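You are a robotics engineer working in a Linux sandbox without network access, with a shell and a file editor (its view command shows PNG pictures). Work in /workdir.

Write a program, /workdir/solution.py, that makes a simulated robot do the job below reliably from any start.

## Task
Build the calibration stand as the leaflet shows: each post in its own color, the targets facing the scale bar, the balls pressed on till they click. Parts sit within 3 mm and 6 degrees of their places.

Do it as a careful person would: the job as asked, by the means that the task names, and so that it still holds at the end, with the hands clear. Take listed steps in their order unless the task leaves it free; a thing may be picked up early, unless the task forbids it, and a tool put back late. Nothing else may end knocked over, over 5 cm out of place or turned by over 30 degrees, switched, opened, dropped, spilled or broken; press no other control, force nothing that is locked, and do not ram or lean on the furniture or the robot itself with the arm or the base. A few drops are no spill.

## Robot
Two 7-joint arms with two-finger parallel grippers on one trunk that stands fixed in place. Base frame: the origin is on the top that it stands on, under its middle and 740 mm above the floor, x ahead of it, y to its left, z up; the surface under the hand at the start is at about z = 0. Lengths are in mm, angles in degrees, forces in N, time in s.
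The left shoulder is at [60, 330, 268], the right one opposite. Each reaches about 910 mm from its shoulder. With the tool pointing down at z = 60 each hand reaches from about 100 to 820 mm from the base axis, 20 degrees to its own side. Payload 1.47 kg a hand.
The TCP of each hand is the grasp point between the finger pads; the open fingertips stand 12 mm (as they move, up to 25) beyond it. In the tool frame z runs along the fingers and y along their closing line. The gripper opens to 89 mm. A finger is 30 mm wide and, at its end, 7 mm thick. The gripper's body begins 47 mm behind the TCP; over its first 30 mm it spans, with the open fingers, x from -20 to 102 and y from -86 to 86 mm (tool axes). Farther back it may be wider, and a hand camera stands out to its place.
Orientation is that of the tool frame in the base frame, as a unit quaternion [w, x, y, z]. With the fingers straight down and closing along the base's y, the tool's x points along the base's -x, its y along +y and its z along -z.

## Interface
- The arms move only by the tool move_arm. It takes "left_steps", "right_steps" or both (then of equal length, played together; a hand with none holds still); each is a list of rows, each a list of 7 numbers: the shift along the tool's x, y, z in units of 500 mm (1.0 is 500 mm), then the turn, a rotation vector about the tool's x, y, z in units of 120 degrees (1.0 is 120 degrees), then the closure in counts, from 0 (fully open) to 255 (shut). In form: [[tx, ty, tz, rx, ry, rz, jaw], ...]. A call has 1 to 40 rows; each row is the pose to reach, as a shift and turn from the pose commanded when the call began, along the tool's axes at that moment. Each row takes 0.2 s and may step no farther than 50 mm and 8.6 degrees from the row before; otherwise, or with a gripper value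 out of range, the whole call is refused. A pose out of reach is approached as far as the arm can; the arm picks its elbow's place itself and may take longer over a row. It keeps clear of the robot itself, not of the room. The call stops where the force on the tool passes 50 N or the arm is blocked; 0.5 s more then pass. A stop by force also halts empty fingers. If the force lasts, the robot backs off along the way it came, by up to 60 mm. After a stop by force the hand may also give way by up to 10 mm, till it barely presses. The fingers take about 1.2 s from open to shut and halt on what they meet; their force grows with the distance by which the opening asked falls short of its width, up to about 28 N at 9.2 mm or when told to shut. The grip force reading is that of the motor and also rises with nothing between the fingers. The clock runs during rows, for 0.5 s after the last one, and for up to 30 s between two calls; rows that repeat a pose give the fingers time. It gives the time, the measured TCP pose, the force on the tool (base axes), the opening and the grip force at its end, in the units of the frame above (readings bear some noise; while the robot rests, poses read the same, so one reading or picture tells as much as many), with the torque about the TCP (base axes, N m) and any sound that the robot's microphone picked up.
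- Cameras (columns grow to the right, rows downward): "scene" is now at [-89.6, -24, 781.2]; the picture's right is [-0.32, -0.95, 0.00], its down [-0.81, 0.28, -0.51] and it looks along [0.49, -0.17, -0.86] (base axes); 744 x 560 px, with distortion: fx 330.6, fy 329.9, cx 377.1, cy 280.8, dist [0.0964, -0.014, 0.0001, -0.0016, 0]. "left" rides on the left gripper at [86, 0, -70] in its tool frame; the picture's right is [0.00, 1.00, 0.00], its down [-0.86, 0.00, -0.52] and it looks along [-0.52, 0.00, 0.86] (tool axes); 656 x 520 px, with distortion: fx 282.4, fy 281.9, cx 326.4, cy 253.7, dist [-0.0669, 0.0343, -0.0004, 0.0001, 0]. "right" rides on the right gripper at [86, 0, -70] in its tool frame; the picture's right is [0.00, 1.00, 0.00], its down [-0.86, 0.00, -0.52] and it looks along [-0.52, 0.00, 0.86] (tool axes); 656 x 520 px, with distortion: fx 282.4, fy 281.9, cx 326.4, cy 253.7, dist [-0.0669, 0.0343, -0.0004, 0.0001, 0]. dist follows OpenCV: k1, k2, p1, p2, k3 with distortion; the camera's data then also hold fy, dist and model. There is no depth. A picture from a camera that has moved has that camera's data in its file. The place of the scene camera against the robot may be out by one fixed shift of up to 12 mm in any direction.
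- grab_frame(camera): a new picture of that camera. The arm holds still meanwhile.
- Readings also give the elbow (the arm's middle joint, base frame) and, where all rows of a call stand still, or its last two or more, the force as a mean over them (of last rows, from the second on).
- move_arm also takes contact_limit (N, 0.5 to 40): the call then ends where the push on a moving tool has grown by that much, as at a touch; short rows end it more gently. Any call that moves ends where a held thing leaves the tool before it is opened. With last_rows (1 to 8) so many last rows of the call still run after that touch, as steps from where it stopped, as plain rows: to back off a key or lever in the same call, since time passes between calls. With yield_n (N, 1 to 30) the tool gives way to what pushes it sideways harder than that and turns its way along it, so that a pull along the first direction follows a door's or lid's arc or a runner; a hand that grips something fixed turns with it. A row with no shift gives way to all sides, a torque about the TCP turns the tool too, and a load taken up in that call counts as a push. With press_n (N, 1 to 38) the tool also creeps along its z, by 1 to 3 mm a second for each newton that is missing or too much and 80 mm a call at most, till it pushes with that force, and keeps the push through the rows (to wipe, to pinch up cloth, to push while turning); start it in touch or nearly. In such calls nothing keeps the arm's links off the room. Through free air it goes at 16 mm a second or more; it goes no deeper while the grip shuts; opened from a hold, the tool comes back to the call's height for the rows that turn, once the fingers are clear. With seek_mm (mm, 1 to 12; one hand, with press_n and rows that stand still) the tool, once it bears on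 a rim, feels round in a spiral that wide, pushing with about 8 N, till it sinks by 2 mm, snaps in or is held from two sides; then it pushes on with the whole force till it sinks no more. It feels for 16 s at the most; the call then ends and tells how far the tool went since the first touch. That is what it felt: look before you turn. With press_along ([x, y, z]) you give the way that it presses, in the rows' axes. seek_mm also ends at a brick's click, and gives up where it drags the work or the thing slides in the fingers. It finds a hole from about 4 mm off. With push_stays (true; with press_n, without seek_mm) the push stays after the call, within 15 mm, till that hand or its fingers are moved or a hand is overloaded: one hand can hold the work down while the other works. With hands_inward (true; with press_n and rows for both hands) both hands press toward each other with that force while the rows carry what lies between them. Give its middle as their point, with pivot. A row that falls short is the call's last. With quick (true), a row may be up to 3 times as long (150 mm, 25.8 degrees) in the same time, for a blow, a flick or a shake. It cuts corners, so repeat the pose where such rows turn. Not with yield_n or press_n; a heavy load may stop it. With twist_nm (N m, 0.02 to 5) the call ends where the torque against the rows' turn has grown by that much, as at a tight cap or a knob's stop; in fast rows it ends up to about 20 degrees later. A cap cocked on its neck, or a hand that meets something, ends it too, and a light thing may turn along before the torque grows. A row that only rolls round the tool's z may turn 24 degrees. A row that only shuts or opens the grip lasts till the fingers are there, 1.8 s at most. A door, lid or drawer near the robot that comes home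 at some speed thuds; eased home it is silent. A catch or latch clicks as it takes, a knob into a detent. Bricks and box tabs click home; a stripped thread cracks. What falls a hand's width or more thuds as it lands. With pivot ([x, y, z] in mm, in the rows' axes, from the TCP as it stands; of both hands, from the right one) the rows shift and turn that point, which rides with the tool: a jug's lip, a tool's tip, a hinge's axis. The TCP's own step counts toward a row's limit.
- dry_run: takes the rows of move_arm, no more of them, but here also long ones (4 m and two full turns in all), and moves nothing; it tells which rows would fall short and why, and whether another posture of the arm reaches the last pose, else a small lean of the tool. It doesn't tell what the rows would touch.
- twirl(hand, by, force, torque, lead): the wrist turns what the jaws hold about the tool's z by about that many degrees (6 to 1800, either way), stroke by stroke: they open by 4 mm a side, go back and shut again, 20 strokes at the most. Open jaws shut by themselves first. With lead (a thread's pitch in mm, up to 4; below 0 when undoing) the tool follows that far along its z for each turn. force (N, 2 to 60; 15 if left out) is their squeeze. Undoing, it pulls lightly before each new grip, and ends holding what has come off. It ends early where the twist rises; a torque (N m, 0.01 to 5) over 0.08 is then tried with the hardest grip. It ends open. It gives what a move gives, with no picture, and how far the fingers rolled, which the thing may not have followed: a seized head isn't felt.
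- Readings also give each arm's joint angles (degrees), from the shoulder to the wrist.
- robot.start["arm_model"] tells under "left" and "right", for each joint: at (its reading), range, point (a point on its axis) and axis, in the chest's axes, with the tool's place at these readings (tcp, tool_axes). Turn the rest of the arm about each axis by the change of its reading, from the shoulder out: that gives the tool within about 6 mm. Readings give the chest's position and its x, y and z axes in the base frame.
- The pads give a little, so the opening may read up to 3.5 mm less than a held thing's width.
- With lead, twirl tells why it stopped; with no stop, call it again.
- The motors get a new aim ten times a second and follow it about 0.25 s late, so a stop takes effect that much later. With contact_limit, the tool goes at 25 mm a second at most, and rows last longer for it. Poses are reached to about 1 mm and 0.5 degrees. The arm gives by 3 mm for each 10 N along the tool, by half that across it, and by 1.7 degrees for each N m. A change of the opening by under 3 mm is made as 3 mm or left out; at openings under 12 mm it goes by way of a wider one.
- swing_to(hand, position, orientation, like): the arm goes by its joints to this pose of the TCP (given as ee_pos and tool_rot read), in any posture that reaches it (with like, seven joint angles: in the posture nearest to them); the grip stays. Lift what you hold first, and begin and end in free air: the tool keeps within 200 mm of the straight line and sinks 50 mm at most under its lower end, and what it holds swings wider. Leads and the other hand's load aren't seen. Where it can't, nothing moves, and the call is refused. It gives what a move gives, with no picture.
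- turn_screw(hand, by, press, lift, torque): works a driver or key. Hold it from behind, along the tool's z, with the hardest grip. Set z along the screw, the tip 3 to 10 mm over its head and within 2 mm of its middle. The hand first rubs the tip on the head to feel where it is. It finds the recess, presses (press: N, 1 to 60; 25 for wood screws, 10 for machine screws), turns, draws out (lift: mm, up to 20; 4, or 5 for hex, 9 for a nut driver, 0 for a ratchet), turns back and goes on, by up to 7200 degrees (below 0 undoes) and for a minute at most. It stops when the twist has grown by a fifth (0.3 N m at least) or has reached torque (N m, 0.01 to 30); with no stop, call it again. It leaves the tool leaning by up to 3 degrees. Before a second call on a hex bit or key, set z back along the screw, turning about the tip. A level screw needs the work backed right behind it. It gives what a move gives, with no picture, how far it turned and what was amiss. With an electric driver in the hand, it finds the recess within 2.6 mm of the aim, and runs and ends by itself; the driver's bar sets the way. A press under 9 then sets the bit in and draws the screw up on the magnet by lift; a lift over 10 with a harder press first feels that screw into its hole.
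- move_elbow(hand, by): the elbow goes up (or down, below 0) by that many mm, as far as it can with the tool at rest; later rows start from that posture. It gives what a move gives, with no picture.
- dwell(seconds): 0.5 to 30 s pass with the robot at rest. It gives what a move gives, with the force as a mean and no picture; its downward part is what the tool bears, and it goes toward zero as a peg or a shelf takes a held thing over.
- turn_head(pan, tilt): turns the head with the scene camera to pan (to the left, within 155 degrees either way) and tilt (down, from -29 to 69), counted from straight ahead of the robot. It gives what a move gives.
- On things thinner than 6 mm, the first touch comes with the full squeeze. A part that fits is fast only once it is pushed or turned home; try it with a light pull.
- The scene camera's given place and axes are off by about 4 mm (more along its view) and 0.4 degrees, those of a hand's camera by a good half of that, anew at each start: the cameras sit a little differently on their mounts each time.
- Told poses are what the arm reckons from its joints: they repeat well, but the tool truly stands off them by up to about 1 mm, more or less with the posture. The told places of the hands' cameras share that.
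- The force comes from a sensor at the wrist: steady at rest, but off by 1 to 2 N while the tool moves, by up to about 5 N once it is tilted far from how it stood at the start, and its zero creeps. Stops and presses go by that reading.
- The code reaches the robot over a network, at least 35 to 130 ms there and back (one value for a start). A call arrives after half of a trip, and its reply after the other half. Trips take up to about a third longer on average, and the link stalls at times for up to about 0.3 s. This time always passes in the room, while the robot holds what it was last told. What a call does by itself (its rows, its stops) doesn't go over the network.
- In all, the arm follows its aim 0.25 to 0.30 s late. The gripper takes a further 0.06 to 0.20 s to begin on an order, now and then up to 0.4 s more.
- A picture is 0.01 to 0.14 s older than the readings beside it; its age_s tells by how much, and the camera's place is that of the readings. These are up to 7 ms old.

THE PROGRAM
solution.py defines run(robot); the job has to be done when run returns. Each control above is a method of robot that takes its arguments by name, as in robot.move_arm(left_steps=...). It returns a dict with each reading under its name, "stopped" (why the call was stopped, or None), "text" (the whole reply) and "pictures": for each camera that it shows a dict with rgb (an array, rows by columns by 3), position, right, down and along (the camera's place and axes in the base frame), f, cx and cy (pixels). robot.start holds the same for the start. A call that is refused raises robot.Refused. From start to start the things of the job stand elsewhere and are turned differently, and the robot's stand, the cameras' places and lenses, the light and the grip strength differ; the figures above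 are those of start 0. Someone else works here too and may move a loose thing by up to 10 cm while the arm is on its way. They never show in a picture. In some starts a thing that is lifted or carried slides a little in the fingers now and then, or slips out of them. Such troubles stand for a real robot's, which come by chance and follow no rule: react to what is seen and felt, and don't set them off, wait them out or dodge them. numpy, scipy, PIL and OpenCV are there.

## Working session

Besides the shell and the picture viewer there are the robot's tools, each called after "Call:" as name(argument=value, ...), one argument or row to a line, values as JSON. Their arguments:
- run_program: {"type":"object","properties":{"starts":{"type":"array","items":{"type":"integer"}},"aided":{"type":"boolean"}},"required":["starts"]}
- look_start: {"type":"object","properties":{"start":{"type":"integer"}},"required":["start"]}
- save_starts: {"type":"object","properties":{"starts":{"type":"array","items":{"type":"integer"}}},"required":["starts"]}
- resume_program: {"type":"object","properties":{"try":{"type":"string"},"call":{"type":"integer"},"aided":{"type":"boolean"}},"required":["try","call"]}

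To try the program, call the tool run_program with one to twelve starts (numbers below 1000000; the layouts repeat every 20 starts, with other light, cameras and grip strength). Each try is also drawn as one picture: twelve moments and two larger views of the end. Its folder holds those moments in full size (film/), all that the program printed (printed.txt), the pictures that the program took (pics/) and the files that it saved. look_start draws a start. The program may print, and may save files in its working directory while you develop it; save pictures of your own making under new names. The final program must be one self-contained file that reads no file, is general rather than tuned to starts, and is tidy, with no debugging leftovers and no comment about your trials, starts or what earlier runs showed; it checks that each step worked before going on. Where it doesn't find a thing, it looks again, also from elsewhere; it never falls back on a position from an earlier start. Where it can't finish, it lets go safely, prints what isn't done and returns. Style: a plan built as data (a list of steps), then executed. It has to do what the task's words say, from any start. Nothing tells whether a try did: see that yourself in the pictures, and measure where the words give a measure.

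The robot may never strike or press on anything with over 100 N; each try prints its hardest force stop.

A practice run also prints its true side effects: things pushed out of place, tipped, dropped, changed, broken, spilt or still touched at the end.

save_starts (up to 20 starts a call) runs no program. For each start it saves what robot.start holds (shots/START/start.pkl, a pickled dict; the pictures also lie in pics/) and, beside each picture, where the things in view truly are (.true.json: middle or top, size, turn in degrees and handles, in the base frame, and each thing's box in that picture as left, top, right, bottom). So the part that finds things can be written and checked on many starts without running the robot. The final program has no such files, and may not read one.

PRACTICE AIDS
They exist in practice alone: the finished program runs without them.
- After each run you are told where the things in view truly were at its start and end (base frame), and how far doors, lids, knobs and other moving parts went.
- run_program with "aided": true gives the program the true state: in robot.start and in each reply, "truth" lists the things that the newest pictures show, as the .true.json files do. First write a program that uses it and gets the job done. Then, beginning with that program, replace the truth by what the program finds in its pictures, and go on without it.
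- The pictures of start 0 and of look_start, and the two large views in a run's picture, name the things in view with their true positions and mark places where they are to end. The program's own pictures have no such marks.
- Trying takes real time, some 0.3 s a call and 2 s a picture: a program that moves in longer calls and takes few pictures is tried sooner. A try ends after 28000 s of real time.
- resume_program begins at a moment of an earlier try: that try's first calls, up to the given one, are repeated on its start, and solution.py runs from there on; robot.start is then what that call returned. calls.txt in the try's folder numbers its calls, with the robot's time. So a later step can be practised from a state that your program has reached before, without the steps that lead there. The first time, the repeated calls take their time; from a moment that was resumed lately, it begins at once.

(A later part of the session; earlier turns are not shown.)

```bash
cd /workdir && cat build.sh && wc -l src/*.py && ls runs 2>/dev/null | tail -5; ls
```

```text
#!/bin/bash
cd /workdir
if [ $# = 0 ]; then cat src/*.py | grep -v '^ *note(' > solution.py; else cat src/*.py "$@" > solution.py; fi
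python3 -c "import ast;ast.parse(open('solution.py').read())" && wc -l solution.py
   212 src/10_math.py
   169 src/20_parts.py
    42 src/25_plan.py
   123 src/30_vision.py
   118 src/32_fit.py
   173 src/34_find.py
   376 src/40_arm.py
   218 src/50_world.py
   226 src/60_grasp.py
   137 src/65_look.py
   381 src/70_build.py
  2175 total
024_start113
024_start114
024_start115
025_start111
026_start111
build.sh
dev
pics
runs
shots
solution.py
src
start0
v
```

```bash
cd /workdir && cat src/10_math.py src/20_parts.py src/25_plan.py src/40_arm.py
```

```text
"""Builds the calibration stand: the scale bar, two targets, three posts and three balls go onto the base plate.

The hands' cameras find every thing by fitting its known shape to the pictures. PLAN lists the steps; for each, the
part is picked, sighted in the fingers, lowered by feel, let go and checked. What goes wrong is found again and redone.
Lengths are in mm, angles in degrees, forces in N.
"""
import functools
import itertools
from dataclasses import dataclass

import cv2
import numpy as np
from scipy.sparse.csgraph import dijkstra
from scipy.spatial.transform import Rotation

X, Y, Z = EYE = np.eye(3)


# ---------------------------------------------------------------- geometry

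def unit(v):
    v = np.asarray(v, float)
    return v / np.maximum(norm(v), 1e-12)[..., None]


def norm(v):
    return np.sqrt(np.einsum('...i,...i', v, v))


def turned(vector):
    """Rotation matrix of a rotation vector in degrees."""
    return Rotation.from_rotvec(np.array(vector, float), degrees=True).as_matrix()


def spin(axis, degrees):
    return turned(np.multiply.outer(degrees, unit(axis)))


def turn_of(R):
    return Rotation.from_matrix(R).as_rotvec(degrees=True)


def angle(a, b):
    return np.degrees(np.arccos(np.clip((unit(a) * unit(b)).sum(-1), -1, 1)))


def onto(a, b):
    """The least turn that takes direction a to direction b."""
    axis = np.cross(a, b)
    return spin(axis if norm(axis) > 1e-9 else np.cross(a, (0.6, 0.8, 0.1)), angle(a, b))


def directions(count):
    """Unit vectors spread evenly over the sphere."""
    z, turn = (np.arange(count) + 0.5) / count * 2 - 1, np.arange(count) * np.pi * (3 - 5 ** 0.5)
    return np.c_[np.sqrt(1 - z * z) * np.cos(turn), np.sqrt(1 - z * z) * np.sin(turn), z]


def heading(v):
    return np.degrees(np.arctan2(v[1], v[0]))


COMPASS = spin(Z, np.arange(0, 360, 45)) @ X


class Pose:
    """A place and an orientation; a @ b chains two of them."""

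    def __init__(self, p=(0, 0, 0), R=EYE):
        self.p, self.R = np.array(p, float), np.array(R, float)

    def __matmul__(self, other):
        return Pose(self(other.p), self.R @ other.R)

    def __call__(self, points):
        return np.asarray(points, float) @ self.R.T + self.p

    def inverse(self):
        back = np.linalg.inv(self.R)
        return Pose(-back @ self.p, back)

    def local(self, points):
        return (np.asarray(points, float) - self.p) @ self.R

    def shifted(self, by):
        return Pose(self.p + by, self.R)

    def nudged(self, step):
        """Shifted by step[:3] and turned by step[3:], both in its own axes."""
        return self @ Pose(step[:3], turned(step[3:6]))

    def swung(self, R, about):
        """Turned by R, given in the outer frame, about a point."""
        return Pose(about + R @ (self.p - about), R @ self.R)

    def step_to(self, other):
        return np.r_[self.local(other.p), turn_of(self.R.T @ other.R)]


def flat(x, y, z=0.0, yaw=0.0):
    return Pose((x, y, z), spin(Z, yaw))


def pointing(yaw=0.0, pitch=0.0):
    """Tool axes: fingers down, leaned by pitch toward where the camera looks."""
    return spin(Z, yaw) @ spin(Y, 180.0 - pitch)


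@dataclass
class Solid:
    """A box, a rod along z or a ball, given by its half sizes."""
    kind: str
    pose: Pose
    half: np.ndarray
    paint: str
    crisp: bool = True

    def moved(self, pose):
        return Solid(self.kind, pose @ self.pose, self.half, self.paint, self.crisp)

    def distance(self, points):
        q = np.abs(self.pose.local(points))
        if self.kind == 'ball':
            return norm(q) - self.half[0]
        if self.kind == 'rod':
            q[..., 0] = q[..., 1] = norm(q[..., :2])
        x, y, z = np.moveaxis(q - self.half, -1, 0)
        outside = np.maximum(x, 0) ** 2 + np.maximum(z, 0) ** 2 + np.maximum(y, 0) ** 2 * (self.kind == 'box')
        return np.sqrt(outside) + np.minimum(np.maximum(np.maximum(x, y), z), 0)

    def depth(self, eye, rays):
        """How far each unit ray from the eye goes till it enters the solid."""
        o, d = self.pose.local(eye), rays @ self.pose.R
        d = np.where(np.abs(d) < 1e-9, 1e-9, d)
        ends = np.stack([(-self.half - o) / d, (self.half - o) / d])
        near, far = ends.min(0).max(1), ends.max(0).min(1)
        if self.kind != 'box':
            n = 3 if self.kind == 'ball' else 2
            a, b = (d[:, :n] ** 2).sum(1), d[:, :n] @ o[:n]
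            square = b * b - a * (o[:n] @ o[:n] - self.half[0] ** 2)
            root = np.sqrt(np.maximum(square, 0))
            near = np.maximum(near, (-b - root) / a)
            far = np.where(square > 0, np.minimum(far, (root - b) / a), -1)
        return np.where((near < far) & (near > 0), near, np.inf)

    def outline(self, eye, gap):
        """Points on the silhouette seen from the eye, and its direction at each."""
        o, h = self.pose.local(eye), self.half
        points, ways = [np.zeros((0, 3))], [np.zeros((0, 3))]

        def line(middle, axis):
            count = int(2 * h[axis] / gap)
            if count:
                along = ((np.arange(count) + 0.5) / count * 2 - 1) * (h[axis] - 0.3 * gap)
                points.append(middle + np.outer(along, EYE[axis]))
                ways.append(np.tile(EYE[axis], (count, 1)))

        turns = np.linspace(0, 2 * np.pi, max(12, int(2 * np.pi * h[0] / gap)), endpoint=False)
        ring = np.c_[np.cos(turns), np.sin(turns), 0 * turns]
        if self.kind == 'box':
            for axis, s, t in itertools.product(range(3), (-1, 1), (-1, 1)):
                i, j = (axis + 1) % 3, (axis + 2) % 3
                if (s * o[i] > h[i]) != (t * o[j] > h[j]):
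                    line(s * h[i] * EYE[i] + t * h[j] * EYE[j], axis)
        elif self.kind == 'rod':
            for s in (-1, 1):
                rim = ring[(ring @ o > h[0]) != (s * o[2] > h[2])]
                points.append(rim * h[0] + s * h[2] * Z)
                ways.append(np.cross(Z, rim))
                if norm(o[:2]) > h[0]:
                    side = heading(o) + s * np.degrees(np.arccos(h[0] / norm(o[:2])))
                    line(spin(Z, side) @ X * h[0], 2)
        else:
            sine, w = min(h[0] / norm(o), 1.0), unit(o)
            u = unit(np.cross(w, EYE[np.argmin(np.abs(w))]))
            rim = ring @ np.array([u, np.cross(w, u), w])
            points.append(h[0] * (rim * np.sqrt(1 - sine ** 2) + sine * w))
            ways.append(np.cross(w, rim))
        return self.pose(np.vstack(points)), np.vstack(ways) @ self.pose.R.T


def box(x, y, z, paint, crisp=True):
    """A box between the given lower and upper limits."""
    limits = np.array([x, y, z], float)
    return Solid('box', Pose(limits.mean(1)), np.ptp(limits, axis=1) / 2, paint, crisp)


def rod(x, y, z, radius, paint, crisp=True):
    return Solid('rod', Pose((x, y, np.mean(z))), np.array([radius, radius, np.ptp(z) / 2]), paint, crisp)


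def sphere(centre, radius, paint):
    return Solid('ball', Pose(centre), np.full(3, float(radius)), paint)


def distance_to(solids, points):
    return functools.reduce(np.minimum, (s.distance(points) for s in solids), np.full(np.shape(points)[:-1], 1e4))


def cast(solids, eye, rays):
    """Index and depth of the first solid along each ray; -1 where it meets the table."""
    depth = np.where(rays[:, 2] < -1e-3, -eye[2] / np.minimum(rays[:, 2], -1e-3), 1e5)
    index = np.full(len(rays), -1)
    for i, solid in enumerate(solids):
        way = solid.pose.p - eye
        room = way @ way - solid.half @ solid.half
        near = np.flatnonzero(rays @ way > np.sqrt(room)) if room > 0 else np.arange(len(rays))
        if len(near):
            depths = solid.depth(eye, rays[near])
            first = depths < depth[near]
            index[near[first]], depth[near[first]] = i, depths[first]
    return index, depth


# ---------------------------------------------------------------- the kit

# Colours as they appear once a picture is balanced on the table's wood, with their factors in shade and in light.
PAINTS = {
    'wood': ((200, 165, 105), 0.4, 1.2), 'black': ((36, 38, 39), 0.5, 1.35), 'slate': ((66, 68, 68), 0.55, 1.25),
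    'holder': ((60, 61, 59), 0.5, 2.0), 'frame': ((110, 110, 106), 0.35, 1.7), 'gray': ((90, 88, 82), 0.4, 1.6),
    'steel': ((110, 105, 95), 0.2, 2.3), 'alu': ((200, 202, 198), 0.5, 1.3), 'white': ((198, 194, 182), 0.5, 1.3),
    'paper': ((170, 163, 150), 0.55, 1.45), 'ink': ((36, 33, 29), 0.3, 1.8), 'print': ((185, 177, 160), 0.15, 1.3),
    'red': ((100, 16, 15), 0.4, 2.2), 'yellow': ((140, 100, 15), 0.45, 1.7), 'blue': ((20, 48, 80), 0.45, 2.3),
    'orange': ((200, 100, 45), 0.45, 1.3), 'finger': ((40, 37, 32), 0.3, 2.0), 'stripe': ((50, 49, 47), 0.3, 1.6),
}
# Gloss and blur can make a strong colour this much paler.
FADING = {'red': 0.25, 'blue': 0.2, 'yellow': 0.65}
# Upright faces in these paints take on some of the table's colour; bare metal may mirror it outright.
TINTED, TINT = ('gray', 'paper', 'ink', 'white', 'alu', 'stripe'), np.float32([0, 0.3, 0.12])
MIRRORING = ('alu',)
PLATE_TOP, SEAT_HEIGHT, RACK_TOP = 16.0, 18.0, 9.0
POST_LENGTHS = {'red': 80.0, 'yellow': 140.0, 'blue': 110.0}
TIP_LENGTH = 10.0
SOCKETS = {'red': (35, 85), 'yellow': (40, 0), 'blue': (35, -85)}
SLOTS = {'left': (-8, 48), 'right': (-8, -48)}
PIN_X, PIN_Y = -48, 70
SOCKET_TOP, SLOT_TOP, PIN_TOP = 40.0, 32.0, 36.0
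POST_HOLDERS = [(35, 60), (35, 0), (35, -60)]
TARGET_HOLDERS = [(-35, 40), (-35, -40)]
BALL_RADIUS, BALL_HEIGHT = 19.0, 29.0


def plate_shape():
    """Of the slab only the top has a crisp outline: its lower edges merge with its shadow."""
    shape = [box((-69.7, 69.7), (-114.7, 114.7), z, 'black', crisp)
             for z, crisp in (((4, PLATE_TOP), False), ((PLATE_TOP, PLATE_TOP + 0.05), True))]
    shape += [box((x - 7.4, x + 7.4), (y - 19.4, y + 19.4), (PLATE_TOP, SLOT_TOP), 'frame') for x, y in SLOTS.values()]
    shape += [rod(x, y, (PLATE_TOP, SOCKET_TOP), 13.3, colour) for colour, (x, y) in SOCKETS.items()]
    shape += [box((x - 4, x + 4), (y - 16, y + 16), (SLOT_TOP, SLOT_TOP + 0.1), 'ink', False)
              for x, y in SLOTS.values()]
    shape += [rod(x, y, (SOCKET_TOP, SOCKET_TOP + 0.1), 8, 'ink', False) for x, y in SOCKETS.values()]
    return shape + [rod(PIN_X, y, (PLATE_TOP, PIN_TOP), 4, 'steel', False) for y in (-PIN_Y, PIN_Y)]


def rack_shape():
    shape = [box((-59.6, 59.6), (-89.6, 89.6), (1.8, RACK_TOP), 'slate')]
    shape += [box((x - 8, x + 8), (y - 20, y + 20), (RACK_TOP, 20), 'holder', False) for x, y in TARGET_HOLDERS]
    return shape + [rod(x, y, (RACK_TOP, 22), 12, 'holder', False) for x, y in POST_HOLDERS]


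def strip_shape():
    shape = [box((-24.6, 24.6), (-94.6, 94.6), (1.8, RACK_TOP), 'slate')]
    return shape + [rod(0, y, (RACK_TOP, 18), 4, 'holder', False) for y in (-65, 0, 65)]


def leaflet_shape():
    """The sheet leans back from its lower edge, which is the origin, onto a prop."""
    sheet = box((0, 2), (-209, 209), (0, 298), 'print').moved(Pose((0, 0, 3), spin(Y, 28.5)))
    prop = box((-2, 0), (-200, 200), (0, 260), 'print', False).moved(Pose((193, 0, 0), spin(Y, -11)))
    return [sheet, prop, box((8, 193), (-209, 209), (0, 3), 'print', False)]


def case_shape():
    return [box((-75, 75), (-100, 100), (0, 66), 'orange')]


def lens_shape():
    return [rod(0, 0, (0, 79), 33, 'ink')]


def bar_shape():
    shape = [box((-85, 85), (-12, 12), (0, 12), 'alu')]
    shape += [box((x - 5, x + 5), (-9, 9), (12, 12.1), 'stripe') for x in range(-50, 51, 20)]
    return shape + [rod(x, 0, (-0.1, 12.1), 4.5, 'ink', False) for x in (-PIN_Y, PIN_Y)]


def target_shape():
    """The checkered face looks along -x; the origin is the end of the tab."""
    shape = [box((-2.9, 2.9), (-24.6, 24.6), (18.2, 67.8), 'gray'), box((-2.9, 2.9), (-14.8, 14.8), (0, 18.2), 'gray')]
    for i, j in itertools.product((0, 1), (0, 1)):
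        shape.append(box((-3.1, -2.9), (23 * i - 23, 23 * i), (20 + 23 * j, 43 + 23 * j), 'ink' if i == j else 'paper'))
    return shape


def post_shape(colour):
    neck = POST_LENGTHS[colour] - TIP_LENGTH
    return [rod(0, 0, (0, neck), 6.85, colour), rod(0, 0, (neck, neck + TIP_LENGTH), 4, 'steel', False)]


def ball_shape():
    """The origin is the sphere's centre; the collar opens along -z."""
    return [sphere((0, 0, 0), BALL_RADIUS, 'white'), rod(0, 0, (0.3 - BALL_HEIGHT, -16.5), 8.7, 'ink')]


# How each kind of part can rest: what is up in its own frame, and the height of its origin above the floor.
TIPPED = spin(Y, 68) @ Z
RESTS = {'bar': [(Z, 0), (-Z, 12), (Y, 12), (-Y, 12), (X, 85), (-X, 85)],
         'target': [(-X, 3), (X, 3), (Z, 0), (Y, 24.6), (-Y, 24.6), (-Z, 67.8)],
         'post': [(X, 7), (Z, 0)], 'ball': [(Z, BALL_HEIGHT), (TIPPED, BALL_RADIUS)]}
ROUND = ('post', 'ball')
# Moves about its middle after which a part looks much the same.
LOOKALIKES = {'bar': [Pose(shift * X, spin(X, roll)) for roll in (0, 90, 180, 270) for shift in (0, -20, 20)],
              'post': [Pose(), Pose(R=spin(X, 180))],
              'target': [Pose(R=spin(X, roll) @ spin(Z, yaw)) for roll in (0, 90, 180, 270) for yaw in (0, 180)],
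              'ball': [Pose()] + [Pose(R=onto(Z, way)) for way in directions(60)]}


class Trouble(Exception):
    """A step did not work out this time."""


@dataclass(eq=False)
class Thing:
    name: str
    kind: str
    shape: list
    pose: Pose = None
    seated: object = None
    lost: bool = True
    clicked: bool = False
    probes: tuple = None

    def solids(self, pose=None):
        return [s.moved(pose or self.pose) for s in self.shape]

    @property
    def core(self):
        """The middle of its main solid, in its own frame."""
        return self.shape[0].pose.p

    @property
    def middle(self):
        return self.pose(self.core)

    @property
    def landmarks(self):
        """Its middle, and a point toward either end, in its own frame."""
        half = self.shape[0].half
        return self.core + np.outer((0, -0.75, 0.75), half * EYE[half.argmax()])

    def beads(self):
        """Spheres (x, y, z, radius) that cover it, in its own frame."""
        beads = []
        for solid in self.shape:
            h = solid.half
            if solid.kind == 'ball':
                beads.append(np.r_[solid.pose.p, h[0]][None])
            elif h.min() > 1:
                radius = h.min() if solid.kind == 'rod' else 1.0
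                axes = [np.linspace(radius - a, a - radius, 1 + int(np.ceil((a - radius) / 6))) for a in h]
                centres = solid.pose(np.array(list(itertools.product(*axes))))
                beads.append(np.c_[centres, np.full(len(centres), radius)])
        return np.vstack(beads)

    def spheres(self, pose=None):
        """The centres and radii of its beads where it is, or in some other pose."""
        return (pose or self.pose)(self.beads[:, :3]), self.beads[:, 3]

    def lowest(self, pose=None):
        centres, radii = self.spheres(pose)
        return (centres[:, 2] - radii).min()
< truncated lines 373-511 >
...      """All postures that reach a pose, in closed form for each angle of the last joint."""
        P, A = self.points, self.axes
        q7 = np.arange(self.low[6] + 1, self.high[6], step)
        hand = pose @ self.tool.inverse()
        link6 = hand.R @ spin(A[6], -q7)
        reach = hand(P[6]) + link6 @ (P[5] - P[6]) - self.shoulder
        upper, fore = P[3] - P[1], P[5] - P[3]
        bend = ((reach ** 2).sum(1) - upper @ upper - fore @ fore) / (2 * norm(upper) * norm(fore))
        keep = np.abs(bend) < 1
        if not keep.any():
            return np.zeros((0, 7))
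        q7, link6, u = q7[keep], link6[keep], unit(reach[keep])
        q4 = np.degrees(np.arccos(bend[keep]) + np.arctan2(upper[0], upper[2]) - np.arctan2(fore[0], fore[2]))
        elbow = spin(Y, q4)
        u0 = unit(upper + elbow @ fore)
        v0 = np.cross(Y, u0)
        lean = (link6[:, :, 1] * u).sum(1)
        across = link6[:, :, 1] - lean[:, None] * u
        cosine = -lean * (elbow[:, :, 2] * u0).sum(1) / ((elbow[:, :, 2] * v0).sum(1) * (norm(across) + 1e-9))
        sine, found = np.sqrt(np.clip(1 - cosine ** 2, 0, 1)), []
        for side, s in itertools.product((1, -1), (1, -1)):
            v = cosine[:, None] * unit(across) + side * sine[:, None] * np.cross(u, unit(across))
            link3 = np.stack([u, v, np.cross(u, v)], 2) @ np.stack([u0, v0, np.cross(u0, v0)], 1)
            wrist = (link3 @ elbow).transpose(0, 2, 1) @ link6
            q1 = np.arctan2(s * link3[:, 1, 2], s * link3[:, 0, 2]) * A[0, 2]
            q2 = s * np.arccos(np.clip(link3[:, 2, 2], -1, 1))
            q3 = np.arctan2(s * link3[:, 2, 1], -s * link3[:, 2, 0]) * A[2, 2]
            q5 = np.arctan2(-wrist[:, 0, 1], wrist[:, 1, 1]) * A[4, 2]
            q6 = np.arctan2(-wrist[:, 2, 0], wrist[:, 2, 2])
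            found.append(np.c_[np.degrees(np.c_[q1, q2, q3]), q4, np.degrees(np.c_[q5, q6]), q7][np.abs(cosine) < 1])
        q = np.vstack(found)
        return q[self.slack(q) > 3]

    def slack(self, q):
        return np.minimum(q - self.low, self.high - q).min(-1)

    def strain(self, q):
        """Small for postures with the elbow up and the wrist not flipped, away from singular ones and joints' ends."""
        return ((q[:, 2] / 70) ** 2 + (q[:, 4] / 80) ** 2 + (np.maximum(0, 22 - self.slack(q)) / 9) ** 2
                + (np.clip(20 - q[:, 5], 0, 35) / 10) ** 2 + (np.maximum(0, 50 - q[:, 3]) / 12) ** 2)


class Arm:
    """One arm: its readings, where it can go, and its moves."""

    def __init__(self, robot, side, world):
        self.robot, self.side, self.world, self.other = robot, side, world, None
        self.chain = Chain(robot.start['arm_model'][side], np.array(robot.start['chest position']))
        self.camera_error, self.rest, self.refused = np.zeros(6), None, []
        self.jaw, self.load, self.grip, self.held_opening = 0, None, None, 0.0
        self.random = np.random.default_rng(0)
        self.read(robot.start)
        camera = robot.start['pictures'][side]
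        axes = Rotation.from_matrix(np.array([camera['right'], camera['down'], camera['along']]).T).as_matrix()
        self.mount = self.pose.inverse() @ Pose(camera['position'], axes)

    def read(self, reply):
        w, *xyz = reply[self.side + '_tool_rot']
        self.pose = Pose(reply[self.side + '_ee_pos'], Rotation.from_quat([*xyz, w]).as_matrix())
        self.posture = np.array(reply[self.side + '_joint angles'])
        self.opening = reply[self.side + '_opening']
        if self.load:
            self.load.pose = self.pose @ self.grip
        return reply

    # -- clearance

    def beads(self, opening=None):
        """Spheres round the hand and what it holds, in the tool frame."""
        beads = hand_beads(self.opening if opening is None else opening)
        return np.vstack([beads, np.column_stack(self.load.spheres(self.grip))]) if self.load else beads

    def body(self, posture=None):
        """Centres and radii of spheres round the whole arm, by default as it stands."""
        beads = self.beads()
        beads = beads[beads[:, 3] > 3]
        centres, p, R = (a[0] for a in self.chain.forward(self.posture if posture is None else posture))
        return np.vstack([centres, beads[:, :3] @ R.T + p]), np.r_[self.chain.radii, beads[:, 3]]

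    def gaps(self, postures, beads, room, other):
        """For each posture: the gap from the links to the room, and from the robot to itself."""
        links, radii = self.chain.links, self.chain.radii
        centres, p, R = self.chain.forward(postures)
        bulk = beads[(beads[:, 3] > 3) | (np.arange(len(beads)) % 5 == 0)]
        moving = np.concatenate([centres[:, links >= 1], bulk[:, :3] @ R.transpose(0, 2, 1) + p[:, None]], 1)
        sizes, order = np.r_[radii[links >= 1], bulk[:, 3]], np.r_[links[links >= 1], np.full(len(bulk), 7)]
        own = [gap_between(moving, sizes, *other) - 18, gap_to(HEAD_POLE, moving, sizes) + 10,
               gap_to(ARM_BASES, moving[:, order >= 4], sizes[order >= 4])]
        for far, near, allowance in ((4, 1, 0), (5, 2, 0), (7, 4, 10)):
            own.append(allowance + gap_between(moving[:, order >= far], sizes[order >= far],
                                               centres[:, links <= near], radii[links <= near]))
        return gap_to(room, centres[:, links >= 2], radii[links >= 2]), np.min(own, 0)

    def hand_gaps(self, postures, beads, room):
        _, p, R = self.chain.forward(postures)
        return gap_to(room, beads[:, :3] @ R.transpose(0, 2, 1) + p[:, None], beads[:, 3])

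    def reach(self, poses, beads=None, room=None):
        """The best posture for the first of some nearby poses that leads on to the others, and its cost.

        The other arm is taken to be at its resting place.
        """
        beads = self.beads() if beads is None else beads
        room = self.world.room(self.load) if room is None else room
        first, last, other = None, None, self.other.body(self.other.rest)
        for pose in poses:
            q = self.chain.postures(pose)
            if last is not None and len(q):
                apart = np.abs(last[:, None] - q).max(-1)
                near = apart.min(1) < 40
                q, first, cost = q[apart.argmin(1)[near]], first[near], cost[near]
            if not len(q):
                return None, np.inf
            if last is None:
                first = q = q[np.argsort(self.chain.strain(q))[:60]]
                cost = np.abs(q - self.posture).max(1) / 500
            limbs, own = self.gaps(q, beads, room, other)
            cost = cost + (self.chain.strain(q) + (np.maximum(0, 45 - own) / 12) ** 2
                           + (np.maximum(0, 60 - limbs) / 20) ** 2) / len(poses)
            clear = (limbs > 25) & (own > SELF_GAP)
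            if not clear.any():
                return None, np.inf
            first, last, cost = first[clear], q[clear], cost[clear]
        return first[cost.argmin()], cost.min()

    # -- routes through free air

    def sweep_is_clear(self, a, b, beads, room):
        """Whether the arm may go straight, by its joints, from one posture to another."""
        shares = np.linspace(0, 1, 6 + int(np.abs(b - a).max() / 4))
        q = a + shares[:, None] * (b - a)
        if any(np.abs(q[1:] - posture).max(1).min() < 4 for posture in self.refused):
            return False
        p = self.chain.forward(q)[1]
        if norm(p - p[0] - shares[:, None] * (p[-1] - p[0])).max() > 150 or p[:, 2].min() < p[[0, -1], 2].min() - 30:
            return False
        gone = np.minimum(shares, 1 - shares) * norm(p[-1] - p[0])
        limbs, own = self.gaps(q, beads, room, self.other.body())
        for gap, wanted, gain in ((limbs, 35, 0), (self.hand_gaps(q, beads, room), 35, 0.1), (own, SELF_GAP + 4, 0)):
            if (gap < np.minimum(wanted, gap[[0, -1]].min() - 2 + gain * gone)).any():
                return False
        return True

    def lifted(self, posture, height):
        q = self.chain.postures(self.chain.pose(posture).shifted(height * Z))
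        return [q[np.abs(q - posture).sum(1).argmin()]] if len(q) else []

    def route(self, goal, roam):
        """Postures to pass on the way to the goal: straight, over the top, or by way of random high postures."""
        beads, room = self.beads(), self.world.room(self.load)
        nodes = [self.posture, goal]
        for end, height in itertools.product(nodes[:2], (35, 70, 120, 180, 260)):
            nodes += self.lifted(end, height)
        if roam:
            ends = np.array(nodes)[self.random.integers(len(nodes), size=(2, 10 * roam))]
            q = ends[0] + self.random.random(ends[0].shape) * (ends[1] - ends[0])
            q += self.random.normal(0, 20, q.shape)
            limbs, own = self.gaps(q, beads, room, self.other.body())
            free = (self.chain.forward(q)[1][:, 2] > 180) & (self.chain.slack(q) > 8) & (np.minimum(limbs, own) > 40)
            nodes += list(q[free & (self.hand_gaps(q, beads, room) > 40)][:roam])
        q = np.array(nodes)
        p = self.chain.forward(q)[1]
        costs, checked = np.abs(q[:, None] - q).max(-1) + 50 + norm(p[:, None] - p) / (2 if self.load else 10), set()
        for _ in range(1000):
            before = dijkstra(costs, indices=0, return_predecessors=True)[1]
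            if before[1] < 0:
                break
            path = [1]
            while path[0]:
                path.insert(0, before[path[0]])
            for edge in zip(path, path[1:]):
                if edge not in checked and not self.sweep_is_clear(q[edge[0]], q[edge[1]], beads, room):
                    costs[edge] = costs[edge[::-1]] = np.inf
                    break
                checked.add(edge)
            else:
                return q[path[1:]]
        return []

    def follow(self, posture):
        """Swings to a posture by a clear route; with a load it goes in short, gentle swings."""
        self.refused = []
        for roam in (0, 30, 30, 90, 90):
            try:
                for stop in self.route(posture, roam):
                    length = norm(self.chain.pose(stop).p - self.pose.p)
                    for q in np.linspace(self.posture, stop, 2 + int(length / CARRY_STRIDE if self.load else 0))[1:]:
                        self.swing(q)
            except self.robot.Refused:
                continue
            if np.abs(self.posture - posture).max() < 1 or norm(self.pose.step_to(self.chain.pose(posture))) < 3:
                return self.settle(self.robot.dwell(seconds=0.5))
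        raise Trouble(f'the {self.side} arm has no clear way')

    def swing(self, posture):
        """Goes to a posture by the joints; where that is refused, a short way is gone straight."""
        pose = self.chain.pose(posture)
        *xyz, w = Rotation.from_matrix(pose.R).as_quat().tolist()
        try:
            reply = self.settle(self.robot.swing_to(hand=self.side, position=pose.p.tolist(),
                                                    orientation=[w, *xyz], like=posture.tolist()))
        except self.robot.Refused:
            near = norm(pose.p - self.pose.p) < 190 and np.abs(posture - self.posture).max() < 45
            if not (near and self.can_slide(pose)):
                self.refused.append((self.posture + posture) / 2)
                raise
            reply = self.slide(pose, contact_limit=15)
        if reply['stopped']:
            raise Trouble(f'the {self.side} arm was stopped on its way')

    def travel(self, posture):
        if posture is None:
            raise Trouble(f'the {self.side} arm cannot get there')
        self.other.park()
        self.follow(posture)

    def park(self):
        """Takes the hand high and out to its own side."""
        if self.rest is None:
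            side = np.sign(self.chain.shoulder[1])
            self.rest = min((self.reach([Pose((100, 700 * side, 400), pointing(yaw * side))])
                             for yaw in (-90, -135, 180, -45)), key=lambda option: option[1])[0]
            if self.rest is None:
                raise Trouble(f'the {self.side} arm has no place to wait')
        if norm(self.pose.p - self.chain.pose(self.rest).p) > 10:
            self.follow(self.rest)

    # -- straight moves

    def rows(self, poses, stride):
        """Rows for move_arm that lead through some poses and rest at the last."""
        rows, here = [], np.zeros(6)
        for pose in poses:
            way = self.pose.step_to(pose) - here
            count = int(np.ceil(max(norm(way[:3]) / stride, norm(way[3:]) / 5, 1)))
            rows += [here + way * k / count for k in range(1, count + 1)]
            here = here + way
        if len(rows) > 38:
            return self.rows(poses, 1.3 * stride)
        return [[*(row / np.repeat([500, 120], 3)).tolist(), self.jaw] for row in rows + [here] * 2]

    def play(self, rows, **options):
        return self.settle(self.robot.move_arm(**{self.side + '_steps': rows}, **options))

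    def can_slide(self, goal):
        return 'short' not in self.robot.dry_run(**{self.side + '_steps': self.rows([goal], 40)})['text']

    def slide(self, goal, stride=20.0, via=(), **options):
        """Moves the tool straight to a pose and lets it settle."""
        return self.play(self.rows([*via, goal], stride), **options)

    def back_off(self):
        """Opens the empty fingers a little and draws them up and back."""
        self.set_opening(self.opening + 10)
        self.slide(self.pose.shifted(HOVER * unit(Z - self.pose.R[:, 2])), 15, contact_limit=15)

    def stay(self, count, **options):
        return self.play([[0.0] * 6 + [self.jaw]] * count, **options)

    def push(self, force, count, **options):
        """Presses straight down."""
        return self.stay(count, press_n=force, press_along=(-self.pose.R[2]).tolist(), **options)

    def set_opening(self, opening):
        jaw = int(np.clip(round(255 * (1 - opening / MAX_OPENING)), 0, 255))
        if jaw != self.jaw:
            self.jaw = jaw
            self.stay(3)

    def settle(self, reply):
        """Takes in a move's readings and sounds, and notices when the load is no longer held as it was."""
        self.read(reply)
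        part = self.load
        if part and part.kind == 'ball':
            part.clicked |= 'snap' in reply['text'] or 'click' in reply['text']
        if part and (self.opening < 1.5 or 'left the tool' in (reply['stopped'] or '')):
            self.load, part.pose = None, self.world.settled(part, part.pose)
            raise part.lose(f'the {part.name} slipped out of the fingers')
        if part and self.opening < self.held_opening - 4:
            self.held_opening = self.opening
            raise Trouble(f'the {part.name} has turned in the fingers')
        return reply

    def picture(self):
        return View(self.robot.grab_frame(camera=self.side)['pictures'][self.side], self)


def nearest_first(arms, point):
    return sorted(arms, key=lambda arm: norm(arm.chain.shoulder - point))
```

```bash
cd /workdir && cat src/25_plan.py && sed -n 1,100p src/40_arm.py
```

```text
# ---------------------------------------------------------------- the plan

@dataclass(eq=False)
class Step:
    """Put a part on its seat, given in the plate's frame, in one of some turns; it is guided over the last depth mm.

    Stages are taken in the leaflet's order; within a stage the order is free.
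    """
    stage: int
    title: str
    part: str
    seat: Pose
    depth: float
    turns: tuple = (0,)
    onto: str = None

    @property
    def lift(self):
        """How high above its seat the part arrives."""
        return self.depth + 50

    def goals(self, plate):
        return [plate.pose @ self.seat @ flat(0, 0, 0, turn) for turn in self.turns]

    def offset(self, part, pose, plate):
        """How far a pose of the part is off the seat: the shift of its middle, and its turn."""
        goal = min(self.goals(plate), key=lambda goal: norm(goal.step_to(pose)[3:]))
        turn = angle(pose.R[:, 2], Z) if part.kind in ROUND else norm(goal.step_to(pose)[3:])
        return pose(part.core) - goal(part.core), turn


ANY_TURN = tuple(range(0, 360, 15))
PLAN = [Step(1, 'scale bar on its pins', 'scale bar', flat(PIN_X, 0, SEAT_HEIGHT, 90), PIN_TOP - SEAT_HEIGHT, (0, 180))]
PLAN += [Step(2, f'target in the {side} slot, facing the bar', 'target', flat(*SLOTS[side], SEAT_HEIGHT),
              SLOT_TOP - SEAT_HEIGHT) for side in ('right', 'left')]
PLAN += [Step(3, f'{colour} post in its socket', f'{colour} post', flat(*SOCKETS[colour], SEAT_HEIGHT),
              SOCKET_TOP - SEAT_HEIGHT, ANY_TURN) for colour in ('yellow', 'blue', 'red')]
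PLAN += [Step(4, f'ball pressed on the {colour} post', 'ball',
              flat(*SOCKETS[colour], SEAT_HEIGHT + POST_LENGTHS[colour] - TIP_LENGTH + BALL_HEIGHT),
              TIP_LENGTH, ANY_TURN, onto=f'{colour} post') for colour in ('red', 'blue', 'yellow')]


# ---------------------------------------------------------------- the arms

MAX_OPENING = 88.9
HEAD_POLE = [rod(0, 0, (0, 90), 52, 'black'), rod(0, 0, (90, 115), 78, 'black'),
             rod(0, 0, (0, 760), 35, 'black').moved(Pose((0, 0, 110), spin(Y, -10)))]
# Capsules round the right arm's links, stretched upright, from its shoulder: link, two ends, radius.
LIMBS = [(0, (0, 0, -262), (0, 0, 0), 48), (0, (0, -15, 0), (0, 40, 0), 48),
         (1, (0, 85, 0), (0, 85, 130), 44), (1, (0, 85, 130), (0, 0, 130), 46),
         (2, (0, 0, 160), (0, 0, 220), 44), (2, (20, 0, 255), (52, 0, 293), 46),
         (3, (52, -35, 293), (52, -75, 293), 44), (3, (-15, -55, 310), (-25, 0, 420), 46),
         (4, (-25, 0, 460), (-25, 0, 510), 42), (4, (-25, -25, 545), (-25, -55, 635), 36),
         (5, (-25, 0, 635), (-101, 0, 635), 42), (5, (-101, 0, 675), (-101, 0, 730), 39)]
ARM_BASES = [rod(60, y, (0, 300), 67, 'white') for y in (-330, 330)]
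SELF_GAP = 20.0
HOVER, CARRY_STRIDE = 65.0, 90.0


def fingertip(opening):
    """How far the fingertips stand beyond the TCP."""
    return np.sqrt(55.0 ** 2 - (opening / 2 - 9) ** 2) - 30.0


@functools.lru_cache(256)
def hand_beads(opening):
    """Spheres (x, y, z, radius) that cover the gripper and its camera, in the tool frame."""
    tip, half = fingertip(opening), opening / 2
    beads = [(3, y, -68, 24) for y in (-28, 0, 28)] + [(2, y, -100, 30) for y in (-22, 22)]
    beads += [(0, y, -135, 37) for y in (-14, 14)] + [(91, 0, -77, 19), (65, 0, -100, 10), (45, 0, -115, 12)]
    for side in (-1, 1):
        for x, back in itertools.product((-14.5, -5, 5, 14.5), (1, 10, 20, 32)):
            beads += [(x, side * (half + y), tip - back, 1) for y in (1, 6.5 + 0.15 * back)]
        beads += [(x, side * (half + 10), tip - 44, 12) for x in (-5, 5)]
        beads += [(0, side * (half + 24), tip - 56, 12), (0, side * (half + 31), tip - 70, 12)]
    return np.array(beads, float)


def gap_to(solids, centres, radii):
    """Least gap between spheres and solids, over the last axis of the spheres; wide gaps are only told as wide."""
    cloud = centres.reshape(-1, 3).T
    low, high, reach = cloud.min(1), cloud.max(1), radii.max() + 65
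    near = [s for s in solids if s.half.min() > 0.5
            and (np.abs(np.clip(s.pose.p, low, high) - s.pose.p) < np.abs(s.pose.R) @ s.half + reach).all()]
    return (distance_to(near, centres) - radii).min(-1)


def gap_between(a, a_radii, b, b_radii):
    squares = (a ** 2).sum(-1)[..., None] + (b ** 2).sum(-1)[..., None, :] - 2 * a @ np.swapaxes(b, -1, -2)
    return (np.sqrt(np.maximum(squares, 0)) - a_radii[:, None] - b_radii).min((-1, -2))


class Chain:
    """Kinematics of one arm, from the model that the robot gives."""

    def __init__(self, model, chest):
        back, points, axes = Pose(chest), [], []
        for point, axis, at in zip(np.array(model['point']), model['axis'], model['at']):
            points.append(back(point))
            axes.append(np.round(back.R @ axis))
            back = back @ Pose(point, spin(axis, -at)) @ Pose(-point)
        self.points, self.axes = np.array(points), np.array(axes)
        self.tool = Pose(back(model['tcp']), np.round(back.R @ np.array(model['tool_axes']).T))
        self.low, self.high = np.array(model['range']).T
        self.shoulder = self.points[1]
        beads = [(link, *(self.shoulder + point * [1, self.axes[0, 2], 1]), radius) for link, a, b, radius in LIMBS
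                 for point in np.linspace(a, b, 1 + int(np.ceil(norm(np.subtract(a, b)) / 45)))]
        beads = np.array(beads)
        self.links, self.centres, self.radii = beads[:, 0].astype(int), beads[:, 1:4], beads[:, 4]

    def forward(self, postures):
        """For each posture: the centres of the links' spheres, the TCP and the tool's axes."""
        q = np.atleast_2d(postures)
        turn, shift = np.tile(EYE, (len(q), 1, 1)), np.zeros((len(q), 3))
        centres = np.zeros((len(q), len(self.links), 3))
        for i, (point, axis) in enumerate(zip(self.points, self.axes)):
            step = spin(axis, q[:, i])
            shift = shift + np.einsum('nij,nj->ni', turn, point - step @ point)
            turn = turn @ step
            centres[:, self.links == i] = self.centres[self.links == i] @ turn.transpose(0, 2, 1) + shift[:, None]
        return centres, turn @ self.tool.p + shift, turn @ self.tool.R

    def pose(self, posture):
        _, p, R = self.forward(posture)
        return Pose(p[0], R[0])

    def postures(self, pose, step=3.0):
        """All postures that reach a pose, in closed form for each angle of the last joint."""
        P, A = self.points, self.axes
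        q7 = np.arange(self.low[6] + 1, self.high[6], step)
        hand = pose @ self.tool.inverse()
        link6 = hand.R @ spin(A[6], -q7)
        reach = hand(P[6]) + link6 @ (P[5] - P[6]) - self.shoulder
        upper, fore = P[3] - P[1], P[5] - P[3]
        bend = ((reach ** 2).sum(1) - upper @ upper - fore @ fore) / (2 * norm(upper) * norm(fore))
        keep = np.abs(bend) < 1
        if not keep.any():
            return np.zeros((0, 7))
        q7, link6, u = q7[keep], link6[keep], unit(reach[keep])
        q4 = np.degrees(np.arccos(bend[keep]) + np.arctan2(upper[0], upper[2]) - np.arctan2(fore[0], fore[2]))
```

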